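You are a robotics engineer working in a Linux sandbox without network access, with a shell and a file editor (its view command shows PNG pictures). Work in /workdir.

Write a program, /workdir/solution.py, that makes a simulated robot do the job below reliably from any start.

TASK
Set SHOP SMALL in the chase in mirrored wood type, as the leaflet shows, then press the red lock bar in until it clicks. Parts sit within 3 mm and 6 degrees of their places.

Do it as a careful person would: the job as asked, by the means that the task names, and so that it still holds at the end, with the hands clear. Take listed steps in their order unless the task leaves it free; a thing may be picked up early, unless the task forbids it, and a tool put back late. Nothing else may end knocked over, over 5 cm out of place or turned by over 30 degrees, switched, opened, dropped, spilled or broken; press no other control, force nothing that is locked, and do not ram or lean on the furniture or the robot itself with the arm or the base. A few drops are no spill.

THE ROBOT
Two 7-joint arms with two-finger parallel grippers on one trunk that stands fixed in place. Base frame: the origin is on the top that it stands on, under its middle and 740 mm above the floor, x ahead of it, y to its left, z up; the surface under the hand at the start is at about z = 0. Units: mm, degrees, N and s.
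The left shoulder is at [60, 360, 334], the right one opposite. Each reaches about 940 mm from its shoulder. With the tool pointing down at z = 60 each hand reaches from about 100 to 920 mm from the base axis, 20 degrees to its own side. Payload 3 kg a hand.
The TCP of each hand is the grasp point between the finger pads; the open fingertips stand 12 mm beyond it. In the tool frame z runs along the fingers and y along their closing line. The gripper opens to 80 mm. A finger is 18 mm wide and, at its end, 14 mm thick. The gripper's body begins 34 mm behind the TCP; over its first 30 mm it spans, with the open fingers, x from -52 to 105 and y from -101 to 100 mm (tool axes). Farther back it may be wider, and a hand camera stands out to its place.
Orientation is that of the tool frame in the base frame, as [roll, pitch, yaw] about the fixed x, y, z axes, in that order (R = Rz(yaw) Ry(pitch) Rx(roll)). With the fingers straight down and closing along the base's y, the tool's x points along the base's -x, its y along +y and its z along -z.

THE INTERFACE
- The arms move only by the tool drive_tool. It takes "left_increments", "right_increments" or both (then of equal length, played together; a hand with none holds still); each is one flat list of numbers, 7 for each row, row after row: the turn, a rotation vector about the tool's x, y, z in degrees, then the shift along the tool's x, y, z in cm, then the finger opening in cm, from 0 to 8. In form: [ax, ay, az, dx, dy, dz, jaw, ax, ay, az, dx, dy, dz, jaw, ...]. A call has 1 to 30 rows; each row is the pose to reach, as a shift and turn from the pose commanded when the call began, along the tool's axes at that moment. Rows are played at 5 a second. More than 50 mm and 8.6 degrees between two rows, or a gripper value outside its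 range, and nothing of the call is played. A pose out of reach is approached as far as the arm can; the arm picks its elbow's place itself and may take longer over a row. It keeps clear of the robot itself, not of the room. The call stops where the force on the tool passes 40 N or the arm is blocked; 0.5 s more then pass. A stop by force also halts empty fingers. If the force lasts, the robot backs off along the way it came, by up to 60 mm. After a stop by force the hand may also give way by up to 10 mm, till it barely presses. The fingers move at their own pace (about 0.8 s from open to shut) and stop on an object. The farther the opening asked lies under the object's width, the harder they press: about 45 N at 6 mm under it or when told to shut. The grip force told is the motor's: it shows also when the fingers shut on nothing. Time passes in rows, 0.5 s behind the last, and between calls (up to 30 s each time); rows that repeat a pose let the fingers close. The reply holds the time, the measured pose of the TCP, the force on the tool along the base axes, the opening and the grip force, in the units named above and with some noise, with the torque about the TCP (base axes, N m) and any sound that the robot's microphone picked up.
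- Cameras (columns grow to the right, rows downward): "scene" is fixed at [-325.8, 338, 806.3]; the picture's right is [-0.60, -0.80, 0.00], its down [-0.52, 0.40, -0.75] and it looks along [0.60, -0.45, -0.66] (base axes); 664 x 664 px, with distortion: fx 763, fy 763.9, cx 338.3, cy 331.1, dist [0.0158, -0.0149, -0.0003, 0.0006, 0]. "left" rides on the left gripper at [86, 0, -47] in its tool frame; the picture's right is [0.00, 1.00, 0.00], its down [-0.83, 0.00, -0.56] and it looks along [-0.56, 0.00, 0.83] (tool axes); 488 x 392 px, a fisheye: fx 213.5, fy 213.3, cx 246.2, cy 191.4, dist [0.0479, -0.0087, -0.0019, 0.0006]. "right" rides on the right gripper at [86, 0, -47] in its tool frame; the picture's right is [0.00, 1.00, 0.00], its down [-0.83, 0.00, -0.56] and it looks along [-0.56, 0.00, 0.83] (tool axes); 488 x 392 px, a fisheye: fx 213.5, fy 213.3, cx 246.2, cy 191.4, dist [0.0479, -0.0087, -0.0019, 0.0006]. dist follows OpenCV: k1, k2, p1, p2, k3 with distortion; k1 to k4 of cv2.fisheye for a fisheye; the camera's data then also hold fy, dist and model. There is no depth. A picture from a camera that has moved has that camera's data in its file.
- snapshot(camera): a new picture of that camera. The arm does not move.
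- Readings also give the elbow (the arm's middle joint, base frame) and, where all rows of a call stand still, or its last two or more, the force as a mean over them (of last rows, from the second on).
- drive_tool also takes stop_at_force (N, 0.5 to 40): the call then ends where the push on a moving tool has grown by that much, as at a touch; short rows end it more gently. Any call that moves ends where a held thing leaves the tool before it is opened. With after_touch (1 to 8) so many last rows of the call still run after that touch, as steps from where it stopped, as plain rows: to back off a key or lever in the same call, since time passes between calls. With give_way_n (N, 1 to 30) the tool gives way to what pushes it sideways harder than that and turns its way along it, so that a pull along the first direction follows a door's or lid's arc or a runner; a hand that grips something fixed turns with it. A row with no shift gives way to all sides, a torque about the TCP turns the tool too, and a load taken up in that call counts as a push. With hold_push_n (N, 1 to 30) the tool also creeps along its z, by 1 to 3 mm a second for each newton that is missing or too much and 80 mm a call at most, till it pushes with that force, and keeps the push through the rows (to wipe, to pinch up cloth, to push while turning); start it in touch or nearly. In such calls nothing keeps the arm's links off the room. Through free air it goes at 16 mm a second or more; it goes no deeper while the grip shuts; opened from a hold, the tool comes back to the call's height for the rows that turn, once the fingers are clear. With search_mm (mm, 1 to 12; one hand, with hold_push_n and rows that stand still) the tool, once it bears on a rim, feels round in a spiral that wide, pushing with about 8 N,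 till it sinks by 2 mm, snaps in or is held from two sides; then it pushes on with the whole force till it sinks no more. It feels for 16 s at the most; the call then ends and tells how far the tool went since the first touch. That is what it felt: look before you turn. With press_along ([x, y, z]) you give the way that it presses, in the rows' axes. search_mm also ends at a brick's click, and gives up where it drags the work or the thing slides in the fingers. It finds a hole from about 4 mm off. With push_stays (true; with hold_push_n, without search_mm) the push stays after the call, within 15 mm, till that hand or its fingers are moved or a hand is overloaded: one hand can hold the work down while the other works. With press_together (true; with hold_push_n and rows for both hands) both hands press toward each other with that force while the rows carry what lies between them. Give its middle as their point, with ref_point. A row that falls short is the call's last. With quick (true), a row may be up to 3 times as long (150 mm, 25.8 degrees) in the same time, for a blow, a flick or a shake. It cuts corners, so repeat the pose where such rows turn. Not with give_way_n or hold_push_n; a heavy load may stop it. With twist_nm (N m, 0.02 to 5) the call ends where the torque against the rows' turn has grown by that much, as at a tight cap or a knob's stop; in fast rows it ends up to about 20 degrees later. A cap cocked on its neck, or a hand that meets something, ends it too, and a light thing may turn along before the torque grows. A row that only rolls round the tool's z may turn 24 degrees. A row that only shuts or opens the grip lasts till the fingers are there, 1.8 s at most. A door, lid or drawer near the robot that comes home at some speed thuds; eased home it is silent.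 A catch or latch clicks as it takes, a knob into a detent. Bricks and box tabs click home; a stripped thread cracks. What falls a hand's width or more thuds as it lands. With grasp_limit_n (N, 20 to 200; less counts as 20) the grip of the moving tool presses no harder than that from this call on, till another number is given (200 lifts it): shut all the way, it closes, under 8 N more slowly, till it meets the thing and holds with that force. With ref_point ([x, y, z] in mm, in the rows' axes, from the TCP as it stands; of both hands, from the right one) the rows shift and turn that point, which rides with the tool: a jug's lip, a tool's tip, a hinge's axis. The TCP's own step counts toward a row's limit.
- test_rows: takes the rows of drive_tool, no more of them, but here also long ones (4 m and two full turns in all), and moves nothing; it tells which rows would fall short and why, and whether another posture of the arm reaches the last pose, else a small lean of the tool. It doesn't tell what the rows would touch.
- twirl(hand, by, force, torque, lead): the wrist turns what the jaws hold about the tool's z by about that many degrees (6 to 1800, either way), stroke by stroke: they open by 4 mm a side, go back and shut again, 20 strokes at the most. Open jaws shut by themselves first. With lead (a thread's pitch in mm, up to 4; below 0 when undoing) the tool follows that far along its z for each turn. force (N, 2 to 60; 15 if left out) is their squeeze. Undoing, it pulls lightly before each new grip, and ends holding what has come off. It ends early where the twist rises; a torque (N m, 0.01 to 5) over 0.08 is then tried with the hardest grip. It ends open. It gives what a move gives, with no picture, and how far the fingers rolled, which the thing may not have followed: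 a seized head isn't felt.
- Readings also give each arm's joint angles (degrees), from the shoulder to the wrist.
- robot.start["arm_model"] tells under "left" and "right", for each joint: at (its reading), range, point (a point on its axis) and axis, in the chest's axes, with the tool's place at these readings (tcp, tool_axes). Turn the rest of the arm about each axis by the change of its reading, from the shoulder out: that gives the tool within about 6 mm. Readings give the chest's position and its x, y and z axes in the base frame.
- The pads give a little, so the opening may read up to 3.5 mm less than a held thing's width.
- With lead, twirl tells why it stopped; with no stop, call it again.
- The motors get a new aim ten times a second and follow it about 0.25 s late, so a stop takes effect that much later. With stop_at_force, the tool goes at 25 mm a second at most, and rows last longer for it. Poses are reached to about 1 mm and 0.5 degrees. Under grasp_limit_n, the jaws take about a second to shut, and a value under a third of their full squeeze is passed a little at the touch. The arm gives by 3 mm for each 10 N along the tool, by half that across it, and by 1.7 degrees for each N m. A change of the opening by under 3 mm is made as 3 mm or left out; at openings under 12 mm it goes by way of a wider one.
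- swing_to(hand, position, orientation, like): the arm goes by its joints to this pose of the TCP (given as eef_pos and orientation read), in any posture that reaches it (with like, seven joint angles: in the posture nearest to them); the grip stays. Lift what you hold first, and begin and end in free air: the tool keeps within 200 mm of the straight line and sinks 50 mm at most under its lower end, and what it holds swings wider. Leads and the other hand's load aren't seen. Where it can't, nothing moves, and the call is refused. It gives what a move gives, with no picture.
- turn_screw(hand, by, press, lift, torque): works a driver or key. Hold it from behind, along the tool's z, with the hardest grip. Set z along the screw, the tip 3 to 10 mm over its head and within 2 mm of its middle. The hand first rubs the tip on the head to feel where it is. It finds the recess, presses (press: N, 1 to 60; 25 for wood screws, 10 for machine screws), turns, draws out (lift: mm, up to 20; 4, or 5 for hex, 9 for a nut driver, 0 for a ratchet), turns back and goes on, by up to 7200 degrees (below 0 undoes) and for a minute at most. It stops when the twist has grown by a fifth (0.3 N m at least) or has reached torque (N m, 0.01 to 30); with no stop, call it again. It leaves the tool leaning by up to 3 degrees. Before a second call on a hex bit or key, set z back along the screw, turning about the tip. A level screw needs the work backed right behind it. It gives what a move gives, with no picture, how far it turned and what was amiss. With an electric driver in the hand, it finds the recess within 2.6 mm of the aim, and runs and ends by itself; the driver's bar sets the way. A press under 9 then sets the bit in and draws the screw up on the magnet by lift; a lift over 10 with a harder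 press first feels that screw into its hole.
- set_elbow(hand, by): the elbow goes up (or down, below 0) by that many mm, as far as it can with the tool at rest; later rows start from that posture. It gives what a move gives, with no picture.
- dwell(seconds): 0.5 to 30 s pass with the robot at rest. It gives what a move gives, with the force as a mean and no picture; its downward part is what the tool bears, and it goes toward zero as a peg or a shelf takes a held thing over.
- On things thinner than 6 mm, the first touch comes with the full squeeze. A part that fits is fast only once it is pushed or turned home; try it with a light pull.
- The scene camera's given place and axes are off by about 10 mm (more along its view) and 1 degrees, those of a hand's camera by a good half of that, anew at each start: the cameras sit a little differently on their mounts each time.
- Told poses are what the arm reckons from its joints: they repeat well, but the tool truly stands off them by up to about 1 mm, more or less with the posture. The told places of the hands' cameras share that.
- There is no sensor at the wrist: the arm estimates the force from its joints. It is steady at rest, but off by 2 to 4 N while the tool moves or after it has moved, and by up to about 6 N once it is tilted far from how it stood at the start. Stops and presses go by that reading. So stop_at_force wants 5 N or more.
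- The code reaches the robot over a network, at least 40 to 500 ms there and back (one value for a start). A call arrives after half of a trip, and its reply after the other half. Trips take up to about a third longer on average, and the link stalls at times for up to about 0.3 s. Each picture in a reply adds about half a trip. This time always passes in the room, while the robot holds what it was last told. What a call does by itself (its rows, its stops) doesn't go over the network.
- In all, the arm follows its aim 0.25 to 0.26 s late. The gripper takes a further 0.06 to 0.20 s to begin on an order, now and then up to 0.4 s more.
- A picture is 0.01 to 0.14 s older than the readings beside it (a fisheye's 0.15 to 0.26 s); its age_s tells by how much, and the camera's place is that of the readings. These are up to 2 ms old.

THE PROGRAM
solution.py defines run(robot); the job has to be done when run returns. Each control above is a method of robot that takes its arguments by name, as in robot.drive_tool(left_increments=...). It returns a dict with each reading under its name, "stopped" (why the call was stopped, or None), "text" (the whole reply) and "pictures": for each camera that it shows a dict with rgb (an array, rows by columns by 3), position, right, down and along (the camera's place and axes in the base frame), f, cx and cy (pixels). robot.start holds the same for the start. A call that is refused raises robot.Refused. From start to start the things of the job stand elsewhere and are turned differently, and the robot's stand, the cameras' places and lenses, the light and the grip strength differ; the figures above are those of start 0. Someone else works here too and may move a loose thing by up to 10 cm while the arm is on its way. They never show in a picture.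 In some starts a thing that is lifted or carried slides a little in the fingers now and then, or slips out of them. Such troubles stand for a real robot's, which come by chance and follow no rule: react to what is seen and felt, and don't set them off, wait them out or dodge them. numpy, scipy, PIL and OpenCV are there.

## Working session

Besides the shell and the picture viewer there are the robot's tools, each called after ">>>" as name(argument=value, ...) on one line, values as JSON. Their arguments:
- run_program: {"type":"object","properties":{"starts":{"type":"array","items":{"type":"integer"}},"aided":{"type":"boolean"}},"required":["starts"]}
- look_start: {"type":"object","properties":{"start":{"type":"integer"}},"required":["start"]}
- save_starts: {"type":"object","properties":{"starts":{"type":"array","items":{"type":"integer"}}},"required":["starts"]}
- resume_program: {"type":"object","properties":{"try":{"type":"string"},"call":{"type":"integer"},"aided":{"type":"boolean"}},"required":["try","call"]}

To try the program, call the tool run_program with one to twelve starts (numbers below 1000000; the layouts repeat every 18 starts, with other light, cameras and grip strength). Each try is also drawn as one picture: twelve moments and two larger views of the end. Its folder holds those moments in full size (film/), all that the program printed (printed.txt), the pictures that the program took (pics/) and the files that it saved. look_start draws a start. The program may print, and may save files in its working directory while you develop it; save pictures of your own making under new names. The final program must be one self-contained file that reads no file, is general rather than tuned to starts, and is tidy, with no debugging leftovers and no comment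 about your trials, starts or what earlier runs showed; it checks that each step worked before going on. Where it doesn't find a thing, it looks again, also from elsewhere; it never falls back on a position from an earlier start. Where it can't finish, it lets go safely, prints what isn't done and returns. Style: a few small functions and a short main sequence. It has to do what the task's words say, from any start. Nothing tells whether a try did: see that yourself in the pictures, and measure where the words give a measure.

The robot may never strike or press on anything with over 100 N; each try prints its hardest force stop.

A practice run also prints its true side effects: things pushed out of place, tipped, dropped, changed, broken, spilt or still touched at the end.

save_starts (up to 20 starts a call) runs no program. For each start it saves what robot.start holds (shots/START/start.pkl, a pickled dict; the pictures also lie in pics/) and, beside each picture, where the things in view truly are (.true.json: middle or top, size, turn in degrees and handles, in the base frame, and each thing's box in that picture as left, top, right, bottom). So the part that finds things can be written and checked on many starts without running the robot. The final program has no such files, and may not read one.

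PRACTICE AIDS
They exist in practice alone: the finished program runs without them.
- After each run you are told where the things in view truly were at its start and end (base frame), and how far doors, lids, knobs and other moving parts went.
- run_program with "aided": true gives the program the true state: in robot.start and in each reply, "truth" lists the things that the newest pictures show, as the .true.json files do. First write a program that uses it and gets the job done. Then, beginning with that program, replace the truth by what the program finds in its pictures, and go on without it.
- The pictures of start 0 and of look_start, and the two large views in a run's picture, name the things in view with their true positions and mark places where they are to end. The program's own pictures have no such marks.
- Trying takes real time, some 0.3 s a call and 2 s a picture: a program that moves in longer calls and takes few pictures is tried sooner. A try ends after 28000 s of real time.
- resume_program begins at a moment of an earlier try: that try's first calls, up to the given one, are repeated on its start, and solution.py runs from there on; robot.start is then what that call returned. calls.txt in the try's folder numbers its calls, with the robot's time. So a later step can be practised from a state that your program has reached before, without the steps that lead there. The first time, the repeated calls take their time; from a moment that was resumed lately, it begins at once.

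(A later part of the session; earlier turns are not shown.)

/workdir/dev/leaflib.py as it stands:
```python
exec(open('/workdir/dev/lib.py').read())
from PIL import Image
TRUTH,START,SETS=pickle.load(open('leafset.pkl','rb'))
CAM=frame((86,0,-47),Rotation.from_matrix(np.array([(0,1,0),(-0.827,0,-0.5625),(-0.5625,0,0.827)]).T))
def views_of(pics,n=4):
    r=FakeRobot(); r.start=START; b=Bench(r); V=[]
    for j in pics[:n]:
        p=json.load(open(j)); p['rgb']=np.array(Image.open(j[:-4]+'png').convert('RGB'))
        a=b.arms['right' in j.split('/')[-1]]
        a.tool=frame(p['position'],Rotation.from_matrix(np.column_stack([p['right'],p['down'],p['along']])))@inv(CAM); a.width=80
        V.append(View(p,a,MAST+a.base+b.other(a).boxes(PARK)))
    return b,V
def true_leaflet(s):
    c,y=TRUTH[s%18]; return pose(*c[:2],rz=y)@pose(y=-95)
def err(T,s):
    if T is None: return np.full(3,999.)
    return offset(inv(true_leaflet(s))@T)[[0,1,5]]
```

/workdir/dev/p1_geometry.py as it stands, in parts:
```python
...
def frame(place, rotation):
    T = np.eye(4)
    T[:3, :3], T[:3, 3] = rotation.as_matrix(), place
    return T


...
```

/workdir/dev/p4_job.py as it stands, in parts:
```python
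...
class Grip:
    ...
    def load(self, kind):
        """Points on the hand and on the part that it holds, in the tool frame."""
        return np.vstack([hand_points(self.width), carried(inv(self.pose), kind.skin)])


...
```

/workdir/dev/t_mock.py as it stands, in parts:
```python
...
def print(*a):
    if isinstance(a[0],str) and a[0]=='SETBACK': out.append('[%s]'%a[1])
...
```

>>> run_program(starts=[124,125,126,127,128,129,130,131,132,133,134,135])

```text
start 124: the program ran to its end; ended at 755 s after 410 calls; force stops 1, the hardest at 40 N; side effects: none; picture: runs/051_start124/film.png
truly, at the start (base frame, mm): type letter s middle [240.0, 272.0, 12.0], turned 129.0 degrees; type letter h middle [389.0, 517.0, 12.0], turned -167.0 degrees; type letter o middle [325.0, 425.0, 12.0], turned -132.0 degrees; type letter p middle [251.0, -117.0, 12.0], turned 143.0 degrees; type letter s middle [433.0, 258.0, 12.0], turned -96.0 degrees; type letter m middle [464.0, -38.0, 12.0], turned 69.0 degrees; type letter a middle [490.0, 425.0, 12.0], turned 151.0 degrees; type letter l middle [60.0, 202.0, 12.0], turned -9.0 degrees; type letter l middle [257.0, 154.0, 12.0], turned -81.0 degrees; spacing block middle [432.0, -209.0, 9.0], turned -167.0 degrees; spacing strip middle [325.0, -65.0, 9.0], turned -7.0 degrees; lock bar middle [219.0, -205.0, 10.0], turned 4.0 degrees; type setting leaflet middle [653.0, 105.0, 133.0], turned -89.0 degrees
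truly, at the end (base frame, mm): type letter s middle [364.0, 46.0, 18.0], turned -90.0 degrees; type letter h middle [417.0, 72.0, 18.0], turned 90.0 degrees; type letter o middle [417.0, 99.0, 18.0], turned -90.0 degrees; type letter p middle [417.0, 124.0, 18.0], turned -90.0 degrees; type letter s middle [417.0, 46.0, 18.0], turned -90.0 degrees; type letter m middle [364.0, 76.0, 18.0], turned -90.0 degrees; type letter a middle [364.0, 109.0, 18.0], turned -90.0 degrees; type letter l middle [364.0, 156.0, 18.0], turned -90.0 degrees; type letter l middle [364.0, 136.0, 18.0], turned -90.0 degrees; spacing block middle [417.0, 150.0, 15.0], turned -90.0 degrees; spacing strip middle [390.0, 100.0, 15.0], turned 90.0 degrees; lock bar middle [333.0, 100.0, 24.0], turned 90.0 degrees; type setting leaflet middle [653.0, 105.0, 133.0], turned -89.0 degrees

start 125: the program ran to its end; ended at 1012 s after 510 calls; force stops 0; side effects: none; picture: runs/051_start125/film.png
truly, at the start (base frame, mm): type letter s middle [426.0, -185.0, 12.0], turned 8.0 degrees; type letter h middle [126.0, 53.0, 12.0], turned 69.0 degrees; type letter o middle [71.0, 85.0, 12.0], turned 1.0 degrees; type letter p middle [506.0, 314.0, 12.0], turned -57.0 degrees; type letter s middle [199.0, 15.0, 12.0], turned -167.0 degrees; type letter m middle [520.0, 248.0, 12.0], turned 124.0 degrees; type letter a middle [371.0, 185.0, 12.0], turned 120.0 degrees; type letter l middle [309.0, 332.0, 12.0], turned -54.0 degrees; type letter l middle [198.0, -120.0, 12.0], turned 20.0 degrees; spacing block middle [407.0, -344.0, 9.0], turned 79.0 degrees; spacing strip middle [282.0, -316.0, 9.0], turned -173.0 degrees; lock bar middle [114.0, -58.0, 10.0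], turned -84.0 degrees; type setting leaflet middle [595.0, -13.0, 133.0], turned -89.0 degrees
truly, at the end (base frame, mm): type letter s middle [314.0, -104.0, 18.0], turned -90.0 degrees; type letter h middle [367.0, -78.0, 18.0], turned 90.0 degrees; type letter o middle [367.0, -51.0, 18.0], turned -90.0 degrees; type letter p middle [367.0, -26.0, 18.0], turned -90.0 degrees; type letter s middle [367.0, -104.0, 18.0], turned -90.0 degrees; type letter m middle [314.0, -74.0, 18.0], turned -90.0 degrees; type letter a middle [314.0, -41.0, 18.0], turned -90.0 degrees; type letter l middle [314.0, 5.0, 18.0], turned -90.0 degrees; type letter l middle [314.0, -15.0, 18.0], turned -90.0 degrees; spacing block middle [366.0, 0.0, 15.0], turned 90.0 degrees; spacing strip middle [341.0, -51.0, 15.0], turned -90.0 degrees; lock bar middle [283.0, -50.0, 24.0], turned 90.0 degrees; type setting leaflet middle [595.0, -13.0, 133.0], turned -89.0 degrees

start 126: the program ran to its end; ended at 1028 s after 553 calls; force stops 0; side effects: none; picture: runs/051_start126/film.png
truly, at the start (base frame, mm): type letter s middle [154.0, 72.0, 12.0], turned -139.0 degrees; type letter h middle [566.0, 221.0, 12.0], turned -111.0 degrees; type letter o middle [283.0, 16.0, 12.0], turned -52.0 degrees; type letter p middle [397.0, 154.0, 12.0], turned -87.0 degrees; type letter s middle [404.0, 13.0, 12.0], turned 56.0 degrees; type letter m middle [562.0, 155.0, 12.0], turned 139.0 degrees; type letter a middle [236.0, -219.0, 12.0], turned -84.0 degrees; type letter l middle [136.0, 157.0, 12.0], turned 152.0 degrees; type letter l middle [320.0, 227.0, 12.0], turned -82.0 degrees; spacing block middle [300.0, -401.0, 9.0], turned -155.0 degrees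; spacing strip middle [256.0, -299.0, 9.0], turned -171.0 degrees; lock bar middle [577.0, -453.0, 10.0], turned 119.0 degrees; type setting leaflet middle [605.0, -124.0, 133.0], turned -81.0 degrees
truly, at the end (base frame, mm): type letter s middle [365.0, -204.0, 18.0], turned 90.0 degrees; type letter h middle [417.0, -178.0, 18.0], turned -90.0 degrees; type letter o middle [417.0, -151.0, 18.0], turned -90.0 degrees; type letter p middle [417.0, -126.0, 18.0], turned -90.0 degrees; type letter s middle [417.0, -204.0, 18.0], turned 90.0 degrees; type letter m middle [365.0, -174.0, 18.0], turned -90.0 degrees; type letter a middle [364.0, -141.0, 18.0], turned -90.0 degrees; type letter l middle [364.0, -94.0, 18.0], turned -90.0 degrees; type letter l middle [364.0, -115.0, 18.0], turned -90.0 degrees; spacing block middle [416.0, -100.0, 15.0], turned 90.0 degrees; spacing strip middle [390.0, -151.0, 15.0], turned -90.0 degrees; lock bar middle [333.0, -150.0, 24.0], turned 90.0 degrees; type setting leaflet middle [605.0, -124.0, 133.0], turned -81.0 degrees

start 127: the program ran to its end; ended at 956 s after 506 calls; force stops 0; side effects: none; picture: runs/051_start127/film.png
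truly, at the start (base frame, mm): type letter s middle [246.0, 0.0, 12.0], turned -5.0 degrees; type letter h middle [303.0, 168.0, 12.0], turned -132.0 degrees; type letter o middle [373.0, 242.0, 12.0], turned 105.0 degrees; type letter p middle [460.0, 165.0, 12.0], turned 60.0 degrees; type letter s middle [596.0, 150.0, 12.0], turned -56.0 degrees; type letter m middle [456.0, 33.0, 12.0], turned -105.0 degrees; type letter a middle [230.0, 126.0, 12.0], turned -9.0 degrees; type letter l middle [393.0, 117.0, 12.0], turned 95.0 degrees; type letter l middle [336.0, 66.0, 12.0], turned 145.0 degrees; spacing block middle [236.0, -285.0, 9.0], turned 15.0 degrees; spacing strip middle [285.0, -476.0, 9.0], turned -98.0 degrees; lock bar middle [181.0, -154.0, 10.0], turned 46.0 degrees; type setting leaflet middle [633.0, -114.0, 133.0], turned -86.0 degrees
truly, at the end (base frame, mm): type letter s middle [417.0, -154.0, 18.0], turned -90.0 degrees; type letter h middle [417.0, -128.0, 18.0], turned -90.0 degrees; type letter o middle [417.0, -101.0, 18.0], turned 90.0 degrees; type letter p middle [417.0, -76.0, 18.0], turned -90.0 degrees; type letter s middle [364.0, -154.0, 18.0], turned -90.0 degrees; type letter m middle [364.0, -124.0, 18.0], turned -90.0 degrees; type letter a middle [364.0, -91.0, 18.0], turned -90.0 degrees; type letter l middle [365.0, -45.0, 18.0], turned -90.0 degrees; type letter l middle [364.0, -65.0, 18.0], turned -90.0 degrees; spacing block middle [417.0, -50.0, 15.0], turned 90.0 degrees; spacing strip middle [390.0, -100.0, 15.0], turned 90.0 degrees; lock bar middle [333.0, -100.0, 24.0], turned 90.0 degrees; type setting leaflet middle [633.0, -114.0, 133.0], turned -86.0 degrees

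start 128: the program ran to its end; ended at 899 s after 423 calls; force stops 0; side effects: none; picture: runs/051_start128/film.png
truly, at the start (base frame, mm): type letter s middle [489.0, 232.0, 12.0], turned -3.0 degrees; type letter h middle [161.0, 194.0, 12.0], turned 102.0 degrees; type letter o middle [213.0, 325.0, 12.0], turned 37.0 degrees; type letter p middle [233.0, 30.0, 12.0], turned 144.0 degrees; type letter s middle [427.0, 234.0, 12.0], turned 167.0 degrees; type letter m middle [468.0, 137.0, 12.0], turned -161.0 degrees; type letter a middle [509.0, 11.0, 12.0], turned 171.0 degrees; type letter l middle [416.0, 59.0, 12.0], turned 177.0 degrees; type letter l middle [225.0, 109.0, 12.0], turned -141.0 degrees; spacing block middle [478.0, -252.0, 9.0], turned -154.0 degrees; spacing strip middle [201.0, -300.0, 9.0], turned 11.0 degrees; lock bar middle [185.0, -166.0, 10.0], turned -14.0 degrees; type setting leaflet middle [650.0, -51.0, 133.0], turned -91.0 degrees
truly, at the end (base frame, mm): type letter s middle [364.0, -154.0, 18.0], turned -90.0 degrees; type letter h middle [416.0, -128.0, 18.0], turned -90.0 degrees; type letter o middle [416.0, -101.0, 18.0], turned -90.0 degrees; type letter p middle [416.0, -76.0, 18.0], turned -90.0 degrees; type letter s middle [416.0, -154.0, 18.0], turned 90.0 degrees; type letter m middle [364.0, -124.0, 18.0], turned -90.0 degrees; type letter a middle [364.0, -91.0, 18.0], turned -90.0 degrees; type letter l middle [364.0, -64.0, 18.0], turned -90.0 degrees; type letter l middle [364.0, -44.0, 18.0], turned -90.0 degrees; spacing block middle [416.0, -50.0, 15.0], turned -90.0 degrees; spacing strip middle [390.0, -100.0, 15.0], turned 90.0 degrees; lock bar middle [333.0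, -100.0, 24.0], turned -90.0 degrees; type setting leaflet middle [650.0, -51.0, 133.0], turned -91.0 degrees

start 129: the program ran to its end; ended at 766 s after 429 calls; force stops 0; side effects: none; picture: runs/051_start129/film.png
truly, at the start (base frame, mm): type letter s middle [514.0, 273.0, 12.0], turned 50.0 degrees; type letter h middle [426.0, 333.0, 12.0], turned -21.0 degrees; type letter o middle [233.0, 119.0, 12.0], turned 73.0 degrees; type letter p middle [398.0, 412.0, 12.0], turned -52.0 degrees; type letter s middle [280.0, 316.0, 12.0], turned -180.0 degrees; type letter m middle [424.0, 228.0, 12.0], turned 159.0 degrees; type letter l middle [259.0, 245.0, 12.0], turned -173.0 degrees; type letter l middle [343.0, 157.0, 12.0], turned -178.0 degrees; spacing block middle [478.0, -306.0, 9.0], turned -125.0 degrees; spacing strip middle [395.0, -265.0, 9.0], turned -84.0 degrees; lock bar middle [167.0, -191.0, 10.0], turned -50.0 degrees; type setting leaflet middle [615.0, -8.0, 133.0], turned -89.0 degrees
truly, at the end (base frame, mm): type letter s middle [416.0, -54.0, 18.0], turned 90.0 degrees; type letter h middle [416.0, -28.0, 18.0], turned -90.0 degrees; type letter o middle [416.0, -1.0, 18.0], turned 90.0 degrees; type letter p middle [417.0, 24.0, 18.0], turned -90.0 degrees; type letter s middle [364.0, -54.0, 18.0], turned 90.0 degrees; type letter m middle [364.0, -24.0, 18.0], turned -90.0 degrees; type letter a middle [364.0, 9.0, 18.0], turned -90.0 degrees; type letter l middle [365.0, 56.0, 18.0], turned -90.0 degrees; type letter l middle [364.0, 36.0, 18.0], turned -90.0 degrees; spacing block middle [417.0, 50.0, 15.0], turned -90.0 degrees; spacing strip middle [390.0, 0.0, 15.0], turned -90.0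 degrees; lock bar middle [333.0, 0.0, 24.0], turned -90.0 degrees; type setting leaflet middle [615.0, -8.0, 133.0], turned -89.0 degrees

start 130: the program ran to its end; ended at 756 s after 423 calls; force stops 0; side effects: none; picture: runs/051_start130/film.png
truly, at the start (base frame, mm): type letter h middle [386.0, 73.0, 12.0], turned 58.0 degrees; type letter o middle [211.0, -34.0, 12.0], turned 163.0 degrees; type letter p middle [440.0, 185.0, 12.0], turned -140.0 degrees; type letter s middle [313.0, 244.0, 12.0], turned 87.0 degrees; type letter m middle [210.0, 62.0, 12.0], turned -25.0 degrees; type letter a middle [252.0, 331.0, 12.0], turned 140.0 degrees; type letter l middle [378.0, 362.0, 12.0], turned -152.0 degrees; type letter l middle [243.0, 133.0, 12.0], turned -87.0 degrees; spacing block middle [247.0, -439.0, 9.0], turned 4.0 degrees; spacing strip middle [192.0, -203.0, 9.0], turned -98.0 degrees; lock bar middle [439.0, -285.0, 10.0], turned 105.0 degrees; type setting leaflet middle [596.0, -9.0, 133.0], turned -91.0 degrees
truly, at the end (base frame, mm): type letter s middle [367.0, -104.0, 18.0], turned 90.0 degrees; type letter h middle [367.0, -78.0, 18.0], turned 90.0 degrees; type letter o middle [366.0, -51.0, 18.0], turned 90.0 degrees; type letter p middle [366.0, -26.0, 18.0], turned -90.0 degrees; type letter s middle [315.0, -104.0, 18.0], turned 90.0 degrees; type letter m middle [314.0, -74.0, 18.0], turned -90.0 degrees; type letter a middle [314.0, -41.0, 18.0], turned -90.0 degrees; type letter l middle [314.0, 5.0, 18.0], turned -90.0 degrees; type letter l middle [314.0, -15.0, 18.0], turned -90.0 degrees; spacing block middle [366.0, 0.0, 15.0], turned -90.0 degrees; spacing strip middle [340.0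, -51.0, 15.0], turned -90.0 degrees; lock bar middle [283.0, -50.0, 24.0], turned 90.0 degrees; type setting leaflet middle [596.0, -9.0, 133.0], turned -91.0 degrees

start 131: the program ran to its end; ended at 708 s after 406 calls; force stops 0; side effects: none; picture: runs/051_start131/film.png
truly, at the start (base frame, mm): type letter s middle [297.0, 439.0, 12.0], turned -145.0 degrees; type letter h middle [214.0, 299.0, 12.0], turned 157.0 degrees; type letter o middle [326.0, 296.0, 12.0], turned 122.0 degrees; type letter p middle [195.0, 14.0, 12.0], turned 121.0 degrees; type letter s middle [374.0, 369.0, 12.0], turned -33.0 degrees; type letter m middle [466.0, 146.0, 12.0], turned -22.0 degrees; type letter a middle [239.0, 132.0, 12.0], turned -10.0 degrees; type letter l middle [292.0, 124.0, 12.0], turned 165.0 degrees; type letter l middle [272.0, 38.0, 12.0], turned 0.0 degrees; spacing block middle [562.0, -235.0, 9.0], turned -78.0 degrees; spacing strip middle [447.0, -170.0, 9.0], turned 40.0 degrees; lock bar middle [332.0, -166.0, 10.0], turned 102.0 degrees; type setting leaflet middle [648.0, 55.0, 133.0], turned -91.0 degrees
truly, at the end (base frame, mm): type letter s middle [364.0, -54.0, 18.0], turned 90.0 degrees; type letter h middle [417.0, -28.0, 18.0], turned -90.0 degrees; type letter o middle [417.0, -1.0, 18.0], turned 90.0 degrees; type letter p middle [417.0, 24.0, 18.0], turned -90.0 degrees; type letter s middle [417.0, -54.0, 18.0], turned -90.0 degrees; type letter m middle [364.0, -24.0, 18.0], turned -90.0 degrees; type letter a middle [364.0, 10.0, 18.0], turned -90.0 degrees; type letter l middle [365.0, 56.0, 18.0], turned -90.0 degrees; type letter l middle [364.0, 36.0, 18.0], turned -90.0 degrees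; spacing block middle [417.0, 50.0, 15.0], turned -90.0 degrees; spacing strip middle [390.0, -1.0, 15.0], turned 90.0 degrees; lock bar middle [333.0, 0.0, 24.0], turned -90.0 degrees; type setting leaflet middle [648.0, 55.0, 133.0], turned -91.0 degrees

start 132: the program ran to its end; ended at 840 s after 490 calls; force stops 0; side effects: none; picture: runs/051_start132/film.png
truly, at the start (base frame, mm): type letter s middle [172.0, 192.0, 12.0], turned 61.0 degrees; type letter h middle [296.0, 286.0, 12.0], turned 75.0 degrees; type letter o middle [364.0, 109.0, 12.0], turned 53.0 degrees; type letter p middle [172.0, 70.0, 12.0], turned 171.0 degrees; type letter s middle [103.0, 232.0, 12.0], turned -149.0 degrees; type letter m middle [270.0, 79.0, 12.0], turned -4.0 degrees; type letter a middle [121.0, -66.0, 12.0], turned 129.0 degrees; type letter l middle [189.0, 367.0, 12.0], turned -23.0 degrees; type letter l middle [376.0, 414.0, 12.0], turned 111.0 degrees; spacing block middle [285.0, -234.0, 9.0], turned 109.0 degrees; spacing strip middle [333.0, -342.0, 9.0], turned -83.0 degrees; lock bar middle [83.0, -219.0, 10.0], turned -69.0 degrees; type setting leaflet middle [591.0, -35.0, 133.0], turned -90.0 degrees
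truly, at the end (base frame, mm): type letter s middle [367.0, -104.0, 18.0], turned 90.0 degrees; type letter h middle [367.0, -78.0, 18.0], turned 90.0 degrees; type letter o middle [367.0, -51.0, 18.0], turned 90.0 degrees; type letter p middle [366.0, -26.0, 18.0], turned -90.0 degrees; type letter s middle [314.0, -104.0, 18.0], turned 90.0 degrees; type letter m middle [314.0, -74.0, 18.0], turned -90.0 degrees; type letter a middle [314.0, -40.0, 18.0], turned -90.0 degrees; type letter l middle [314.0, -14.0, 18.0], turned -90.0 degrees; type letter l middle [314.0, 6.0, 18.0], turned -90.0 degrees; spacing block middle [367.0, 0.0, 15.0], turned 90.0 degrees; spacing strip middle [340.0, -50.0, 15.0], turned -90.0 degrees; lock bar middle [283.0, -50.0, 24.0], turned -90.0 degrees; type setting leaflet middle [591.0, -35.0, 133.0], turned -90.0 degrees

start 133: the program ran to its end; ended at 846 s after 419 calls; force stops 0; side effects: none; picture: runs/051_start133/film.png
truly, at the start (base frame, mm): type letter s middle [421.0, 323.0, 12.0], turned 109.0 degrees; type letter h middle [279.0, 340.0, 12.0], turned -67.0 degrees; type letter o middle [461.0, 220.0, 12.0], turned -104.0 degrees; type letter p middle [153.0, 78.0, 12.0], turned 157.0 degrees; type letter s middle [491.0, 11.0, 12.0], turned -161.0 degrees; type letter m middle [584.0, 316.0, 12.0], turned 52.0 degrees; type letter a middle [184.0, 263.0, 12.0], turned 134.0 degrees; type letter l middle [529.0, 373.0, 12.0], turned -3.0 degrees; type letter l middle [340.0, 232.0, 12.0], turned 9.0 degrees; spacing block middle [474.0, -341.0, 9.0], turned -126.0 degrees; spacing strip middle [421.0, -235.0, 9.0], turned -106.0 degrees; lock bar middle [207.0, -94.0,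 10.0], turned 95.0 degrees; type setting leaflet middle [646.0, 21.0, 133.0], turned -87.0 degrees
truly, at the end (base frame, mm): type letter s middle [365.0, -54.0, 18.0], turned 90.0 degrees; type letter h middle [417.0, -28.0, 18.0], turned 90.0 degrees; type letter o middle [417.0, -1.0, 18.0], turned -90.0 degrees; type letter p middle [416.0, 24.0, 18.0], turned -90.0 degrees; type letter s middle [417.0, -54.0, 18.0], turned 90.0 degrees; type letter m middle [365.0, -24.0, 18.0], turned -90.0 degrees; type letter a middle [364.0, 9.0, 18.0], turned -90.0 degrees; type letter l middle [364.0, 55.0, 18.0], turned -90.0 degrees; type letter l middle [364.0, 35.0, 18.0], turned -90.0 degrees; spacing block middle [417.0, 50.0, 15.0], turned -90.0 degrees; spacing strip middle [391.0, 1.0, 15.0], turned -90.0 degrees; lock bar middle [333.0, 0.0, 24.0], turned 90.0 degrees; type setting leaflet middle [646.0, 21.0, 133.0], turned -87.0 degrees

start 134: the program ran to its end; ended at 1095 s after 540 calls; force stops 0; side effects: none; picture: runs/051_start134/film.png
truly, at the start (base frame, mm): type letter s middle [205.0, 75.0, 12.0], turned 105.0 degrees; type letter h middle [307.0, 204.0, 12.0], turned 6.0 degrees; type letter o middle [112.0, 207.0, 12.0], turned 156.0 degrees; type letter p middle [466.0, 298.0, 12.0], turned -161.0 degrees; type letter s middle [318.0, 36.0, 12.0], turned 87.0 degrees; type letter m middle [99.0, 77.0, 12.0], turned 32.0 degrees; type letter a middle [168.0, -60.0, 12.0], turned -125.0 degrees; type letter l middle [445.0, -48.0, 12.0], turned 150.0 degrees; type letter l middle [417.0, 212.0, 12.0], turned -84.0 degrees; spacing block middle [467.0, -225.0, 9.0], turned 110.0 degrees; spacing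 strip middle [197.0, -436.0, 9.0], turned 110.0 degrees; lock bar middle [270.0, -266.0, 10.0], turned -121.0 degrees; type setting leaflet middle [582.0, 37.0, 133.0], turned -90.0 degrees
truly, at the end (base frame, mm): type letter s middle [314.0, -154.0, 18.0], turned 90.0 degrees; type letter h middle [367.0, -128.0, 18.0], turned -90.0 degrees; type letter o middle [367.0, -101.0, 18.0], turned 90.0 degrees; type letter p middle [367.0, -76.0, 18.0], turned -90.0 degrees; type letter s middle [367.0, -154.0, 18.0], turned 90.0 degrees; type letter m middle [314.0, -124.0, 18.0], turned -90.0 degrees; type letter a middle [315.0, -91.0, 18.0], turned -90.0 degrees; type letter l middle [314.0, -65.0, 18.0], turned -90.0 degrees; type letter l middle [314.0, -45.0, 18.0], turned -90.0 degrees; spacing block middle [367.0, -50.0, 15.0], turned 90.0 degrees; spacing strip middle [341.0, -101.0, 15.0], turned 90.0 degrees; lock bar middle [283.0, -100.0, 24.0], turned -90.0 degrees; type setting leaflet middle [582.0, 37.0, 133.0], turned -90.0 degrees

start 135: the program ran to its end; ended at 844 s after 479 calls; force stops 0; side effects: none; picture: runs/051_start135/film.png
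truly, at the start (base frame, mm): type letter s middle [223.0, 225.0, 12.0], turned 41.0 degrees; type letter h middle [342.0, 140.0, 12.0], turned -112.0 degrees; type letter o middle [192.0, 315.0, 12.0], turned 133.0 degrees; type letter p middle [420.0, 183.0, 12.0], turned 133.0 degrees; type letter s middle [138.0, 78.0, 12.0], turned -16.0 degrees; type letter m middle [571.0, 208.0, 12.0], turned -103.0 degrees; type letter a middle [294.0, 366.0, 12.0], turned 157.0 degrees; type letter l middle [260.0, 92.0, 12.0], turned 46.0 degrees; type letter l middle [381.0, 333.0, 12.0], turned 109.0 degrees; spacing block middle [278.0, -237.0, 9.0], turned 2.0 degrees; spacing strip middle [432.0, -143.0, 9.0], turned 89.0 degrees; lock bar middle [191.0, -183.0, 10.0], turned -116.0 degrees; type setting leaflet middle [601.0, -48.0, 133.0], turned -89.0 degrees
truly, at the end (base frame, mm): type letter s middle [314.0, -104.0, 18.0], turned 90.0 degrees; type letter h middle [366.0, -78.0, 18.0], turned -90.0 degrees; type letter o middle [366.0, -51.0, 18.0], turned 90.0 degrees; type letter p middle [366.0, -26.0, 18.0], turned -90.0 degrees; type letter s middle [366.0, -104.0, 18.0], turned -90.0 degrees; type letter m middle [314.0, -74.0, 18.0], turned -90.0 degrees; type letter a middle [314.0, -41.0, 18.0], turned -90.0 degrees; type letter l middle [314.0, -15.0, 18.0], turned -90.0 degrees; type letter l middle [314.0, 5.0, 18.0], turned -90.0 degrees; spacing block middle [366.0, 0.0, 15.0], turned 90.0 degrees; spacing strip middle [340.0, -50.0, 15.0], turned 90.0 degrees; lock bar middle [283.0, -50.0, 24.0], turned -90.0 degrees; type setting leaflet middle [601.0, -48.0, 133.0], turned -89.0 degrees
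```

```bash
cd /workdir/runs; for s in $(seq 124 135); do echo "$s printed: [$(cat 051_start$s/printed.txt | head -3)] snaps $(grep -c snapshot 051_start$s/calls.txt) other: $(grep -v -E 's (drive_tool|swing_to|snapshot)$' 051_start$s/calls.txt | head -3 | tr '\n' ';')"; done; ls 051_start124/film; python - <<'E'
from PIL import Image, ImageDraw
import glob
ims=[]
for s in range(124,136):
    f=sorted(glob.glob(f'/workdir/runs/051_start{s}/pics/*.png'))[-1]
    im=Image.open(f).convert('RGB').crop((64,0,424,300)); ImageDraw.Draw(im).text((4,4),str(s),fill='white'); ims.append(im)
W=Image.new('RGB',(360*4,300*3))
for i,im in enumerate(ims): W.paste(im,(360*(i%4),300*(i//4)))
W.save('/tmp/ends.png')
E
cmp /workdir/solution.py /workdir/dev/final_v5.py && echo same
```

```text
124 printed: [] snaps 58 other: 
125 printed: [] snaps 74 other: 
126 printed: [] snaps 80 other: 
127 printed: [] snaps 76 other: 
128 printed: [] snaps 60 other: 
129 printed: [] snaps 58 other: 
130 printed: [] snaps 58 other: 
131 printed: [] snaps 58 other: 
132 printed: [] snaps 71 other: 
133 printed: [] snaps 60 other: 
134 printed: [] snaps 77 other: 
135 printed: [] snaps 68 other: 
00_0s.png
01_25s.png
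02_69s.png
03_96s.png
04_137s.png
05_175s.png
06_243s.png
07_303s.png
08_418s.png
09_520s.png
10_684s.png
11_755s.png
same
```

View /tmp/ends.png

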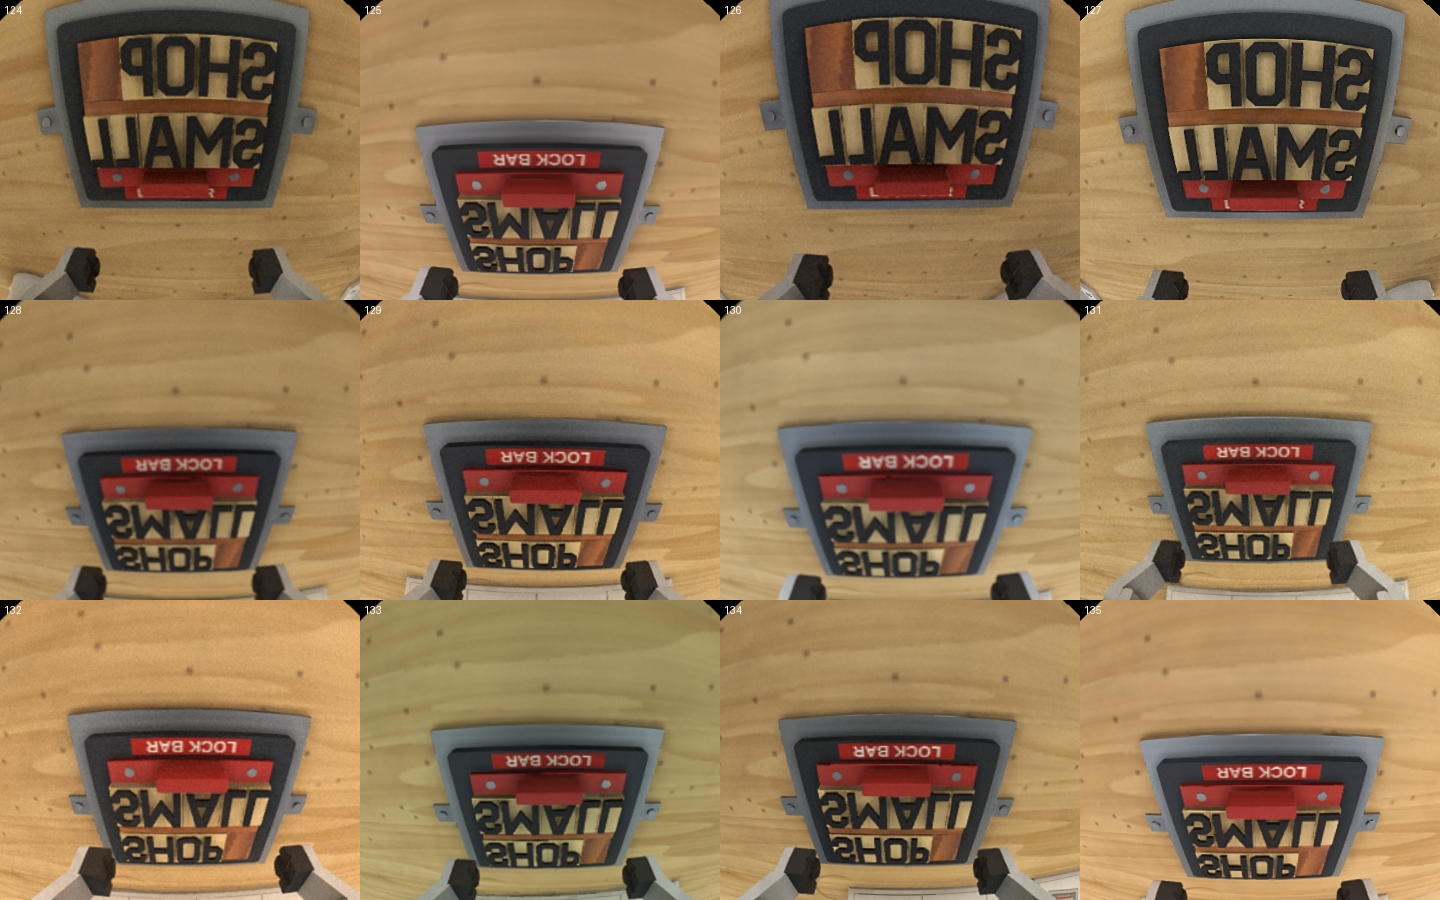

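View /workdir/runs/051_start124/film.png

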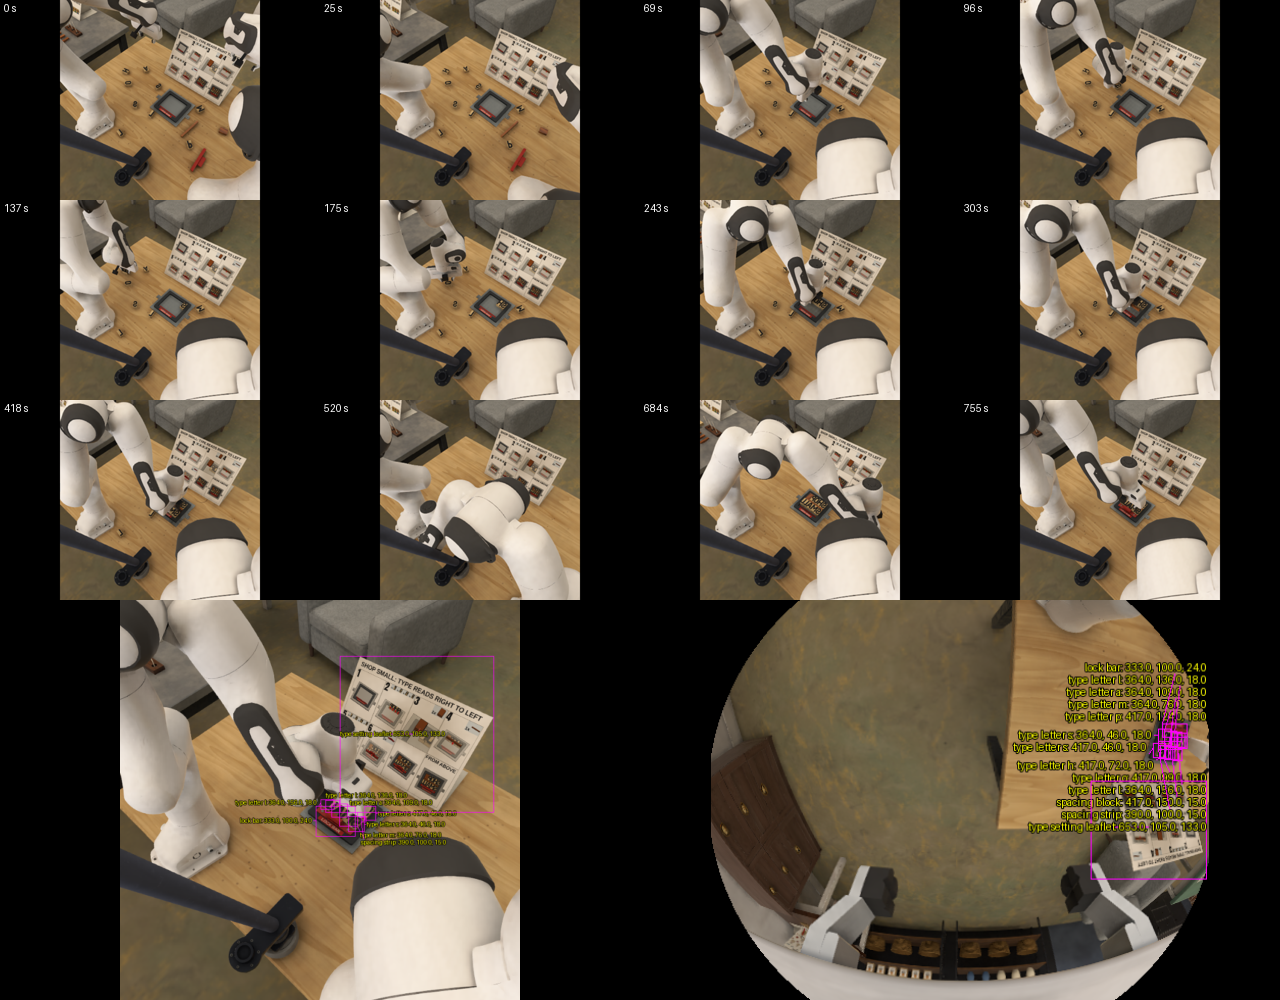

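```bash
cd /workdir/dev; cat > t_ev.py <<'E'
exec(open('/workdir/dev/leaflib.py').read())
from PIL import ImageDraw
rows=[]
for s in range(124,136):
    J=[j for j in sorted(glob.glob(f'/workdir/runs/051_start{s}/pics/*.json')) if '/000_' not in j and 'true' not in j]
    T=[]
    for j in J:
        p=json.load(open(j)); T.append(frame(p['position'],Rotation.from_matrix(np.column_stack([p['right'],p['down'],p['along']])))@inv(CAM))
    high=[i for i,t in enumerate(T) if i>=10 and t[2,3]>115 and t[2,2]<-0.999]
    groups=[]
    for i in high:
        if groups and i==groups[-1][-1]+1: groups[-1].append(i)
        else: groups.append([i])
    print(s,[(os.path.basename(J[g[0]])[:3],len(g),T[g[0]][:3,3].round().tolist()) for g in groups])
    for g in groups:
        ims=[Image.open(J[i][:-4]+'png').convert('RGB').resize((366,294)) for i in (g[0]-2,g[0]-1,g[0],min(g[0]+1,len(J)-1))]
        ImageDraw.Draw(ims[0]).text((4,4),f'{s} {os.path.basename(J[g[0]])[:3]} n={len(g)}',fill='yellow'); rows.append(ims)
for k in range(0,len(rows),5):
    W=Image.new('RGB',(366*4,294*len(rows[k:k+5])))
    for r,ims in enumerate(rows[k:k+5]):
        for c,im in enumerate(ims): W.paste(im,(366*c,294*r))
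    W.save(f'/tmp/ev{k//5}.png')
print(len(rows))
E
python t_ev.py; tail -32 ../runs/051_start124/calls.txt | tr '\n' ';'
```

```text
124 []
125 [('242', 4, [281.0, -316.0, 120.0]), ('367', 4, [354.0, 70.0, 120.0])]
126 [('249', 8, [247.0, -143.0, 120.0]), ('346', 4, [416.0, -101.0, 120.0])]
127 [('234', 4, [365.0, -467.0, 120.0]), ('417', 4, [389.0, 59.0, 120.0]), ('508', 4, [352.0, 260.0, 121.0])]
128 []
129 [('479', 1, [333.0, 1.0, 115.0])]
130 []
131 [('132', 4, [327.0, 295.0, 117.0])]
132 [('139', 4, [364.0, 110.0, 120.0]), ('543', 1, [284.0, -49.0, 115.0])]
133 []
134 [('412', 4, [438.0, -11.0, 120.0])]
135 [('267', 4, [366.0, 0.0, 120.0])]
13
379 708.8 s drive_tool;380 710.4 s drive_tool;381 711.9 s swing_to;382 713.4 s swing_to;383 714.8 s swing_to;384 716.0 s drive_tool;385 716.2 s snapshot;386 717.8 s drive_tool;387 721.1 s drive_tool;388 722.9 s drive_tool;389 724.4 s drive_tool;390 726.7 s drive_tool;391 727.0 s snapshot;392 730.4 s swing_to;393 732.9 s drive_tool;394 733.2 s snapshot;395 734.6 s drive_tool;396 735.8 s drive_tool;397 737.0 s drive_tool;398 738.2 s drive_tool;399 739.4 s drive_tool;400 740.6 s drive_tool;401 741.7 s drive_tool;402 742.8 s drive_tool;403 744.1 s drive_tool;404 746.0 s drive_tool;405 747.2 s drive_tool;406 748.3 s drive_tool;407 749.5 s drive_tool;408 751.0 s drive_tool;409 754.3 s drive_tool;410 754.6 s snapshot;
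```

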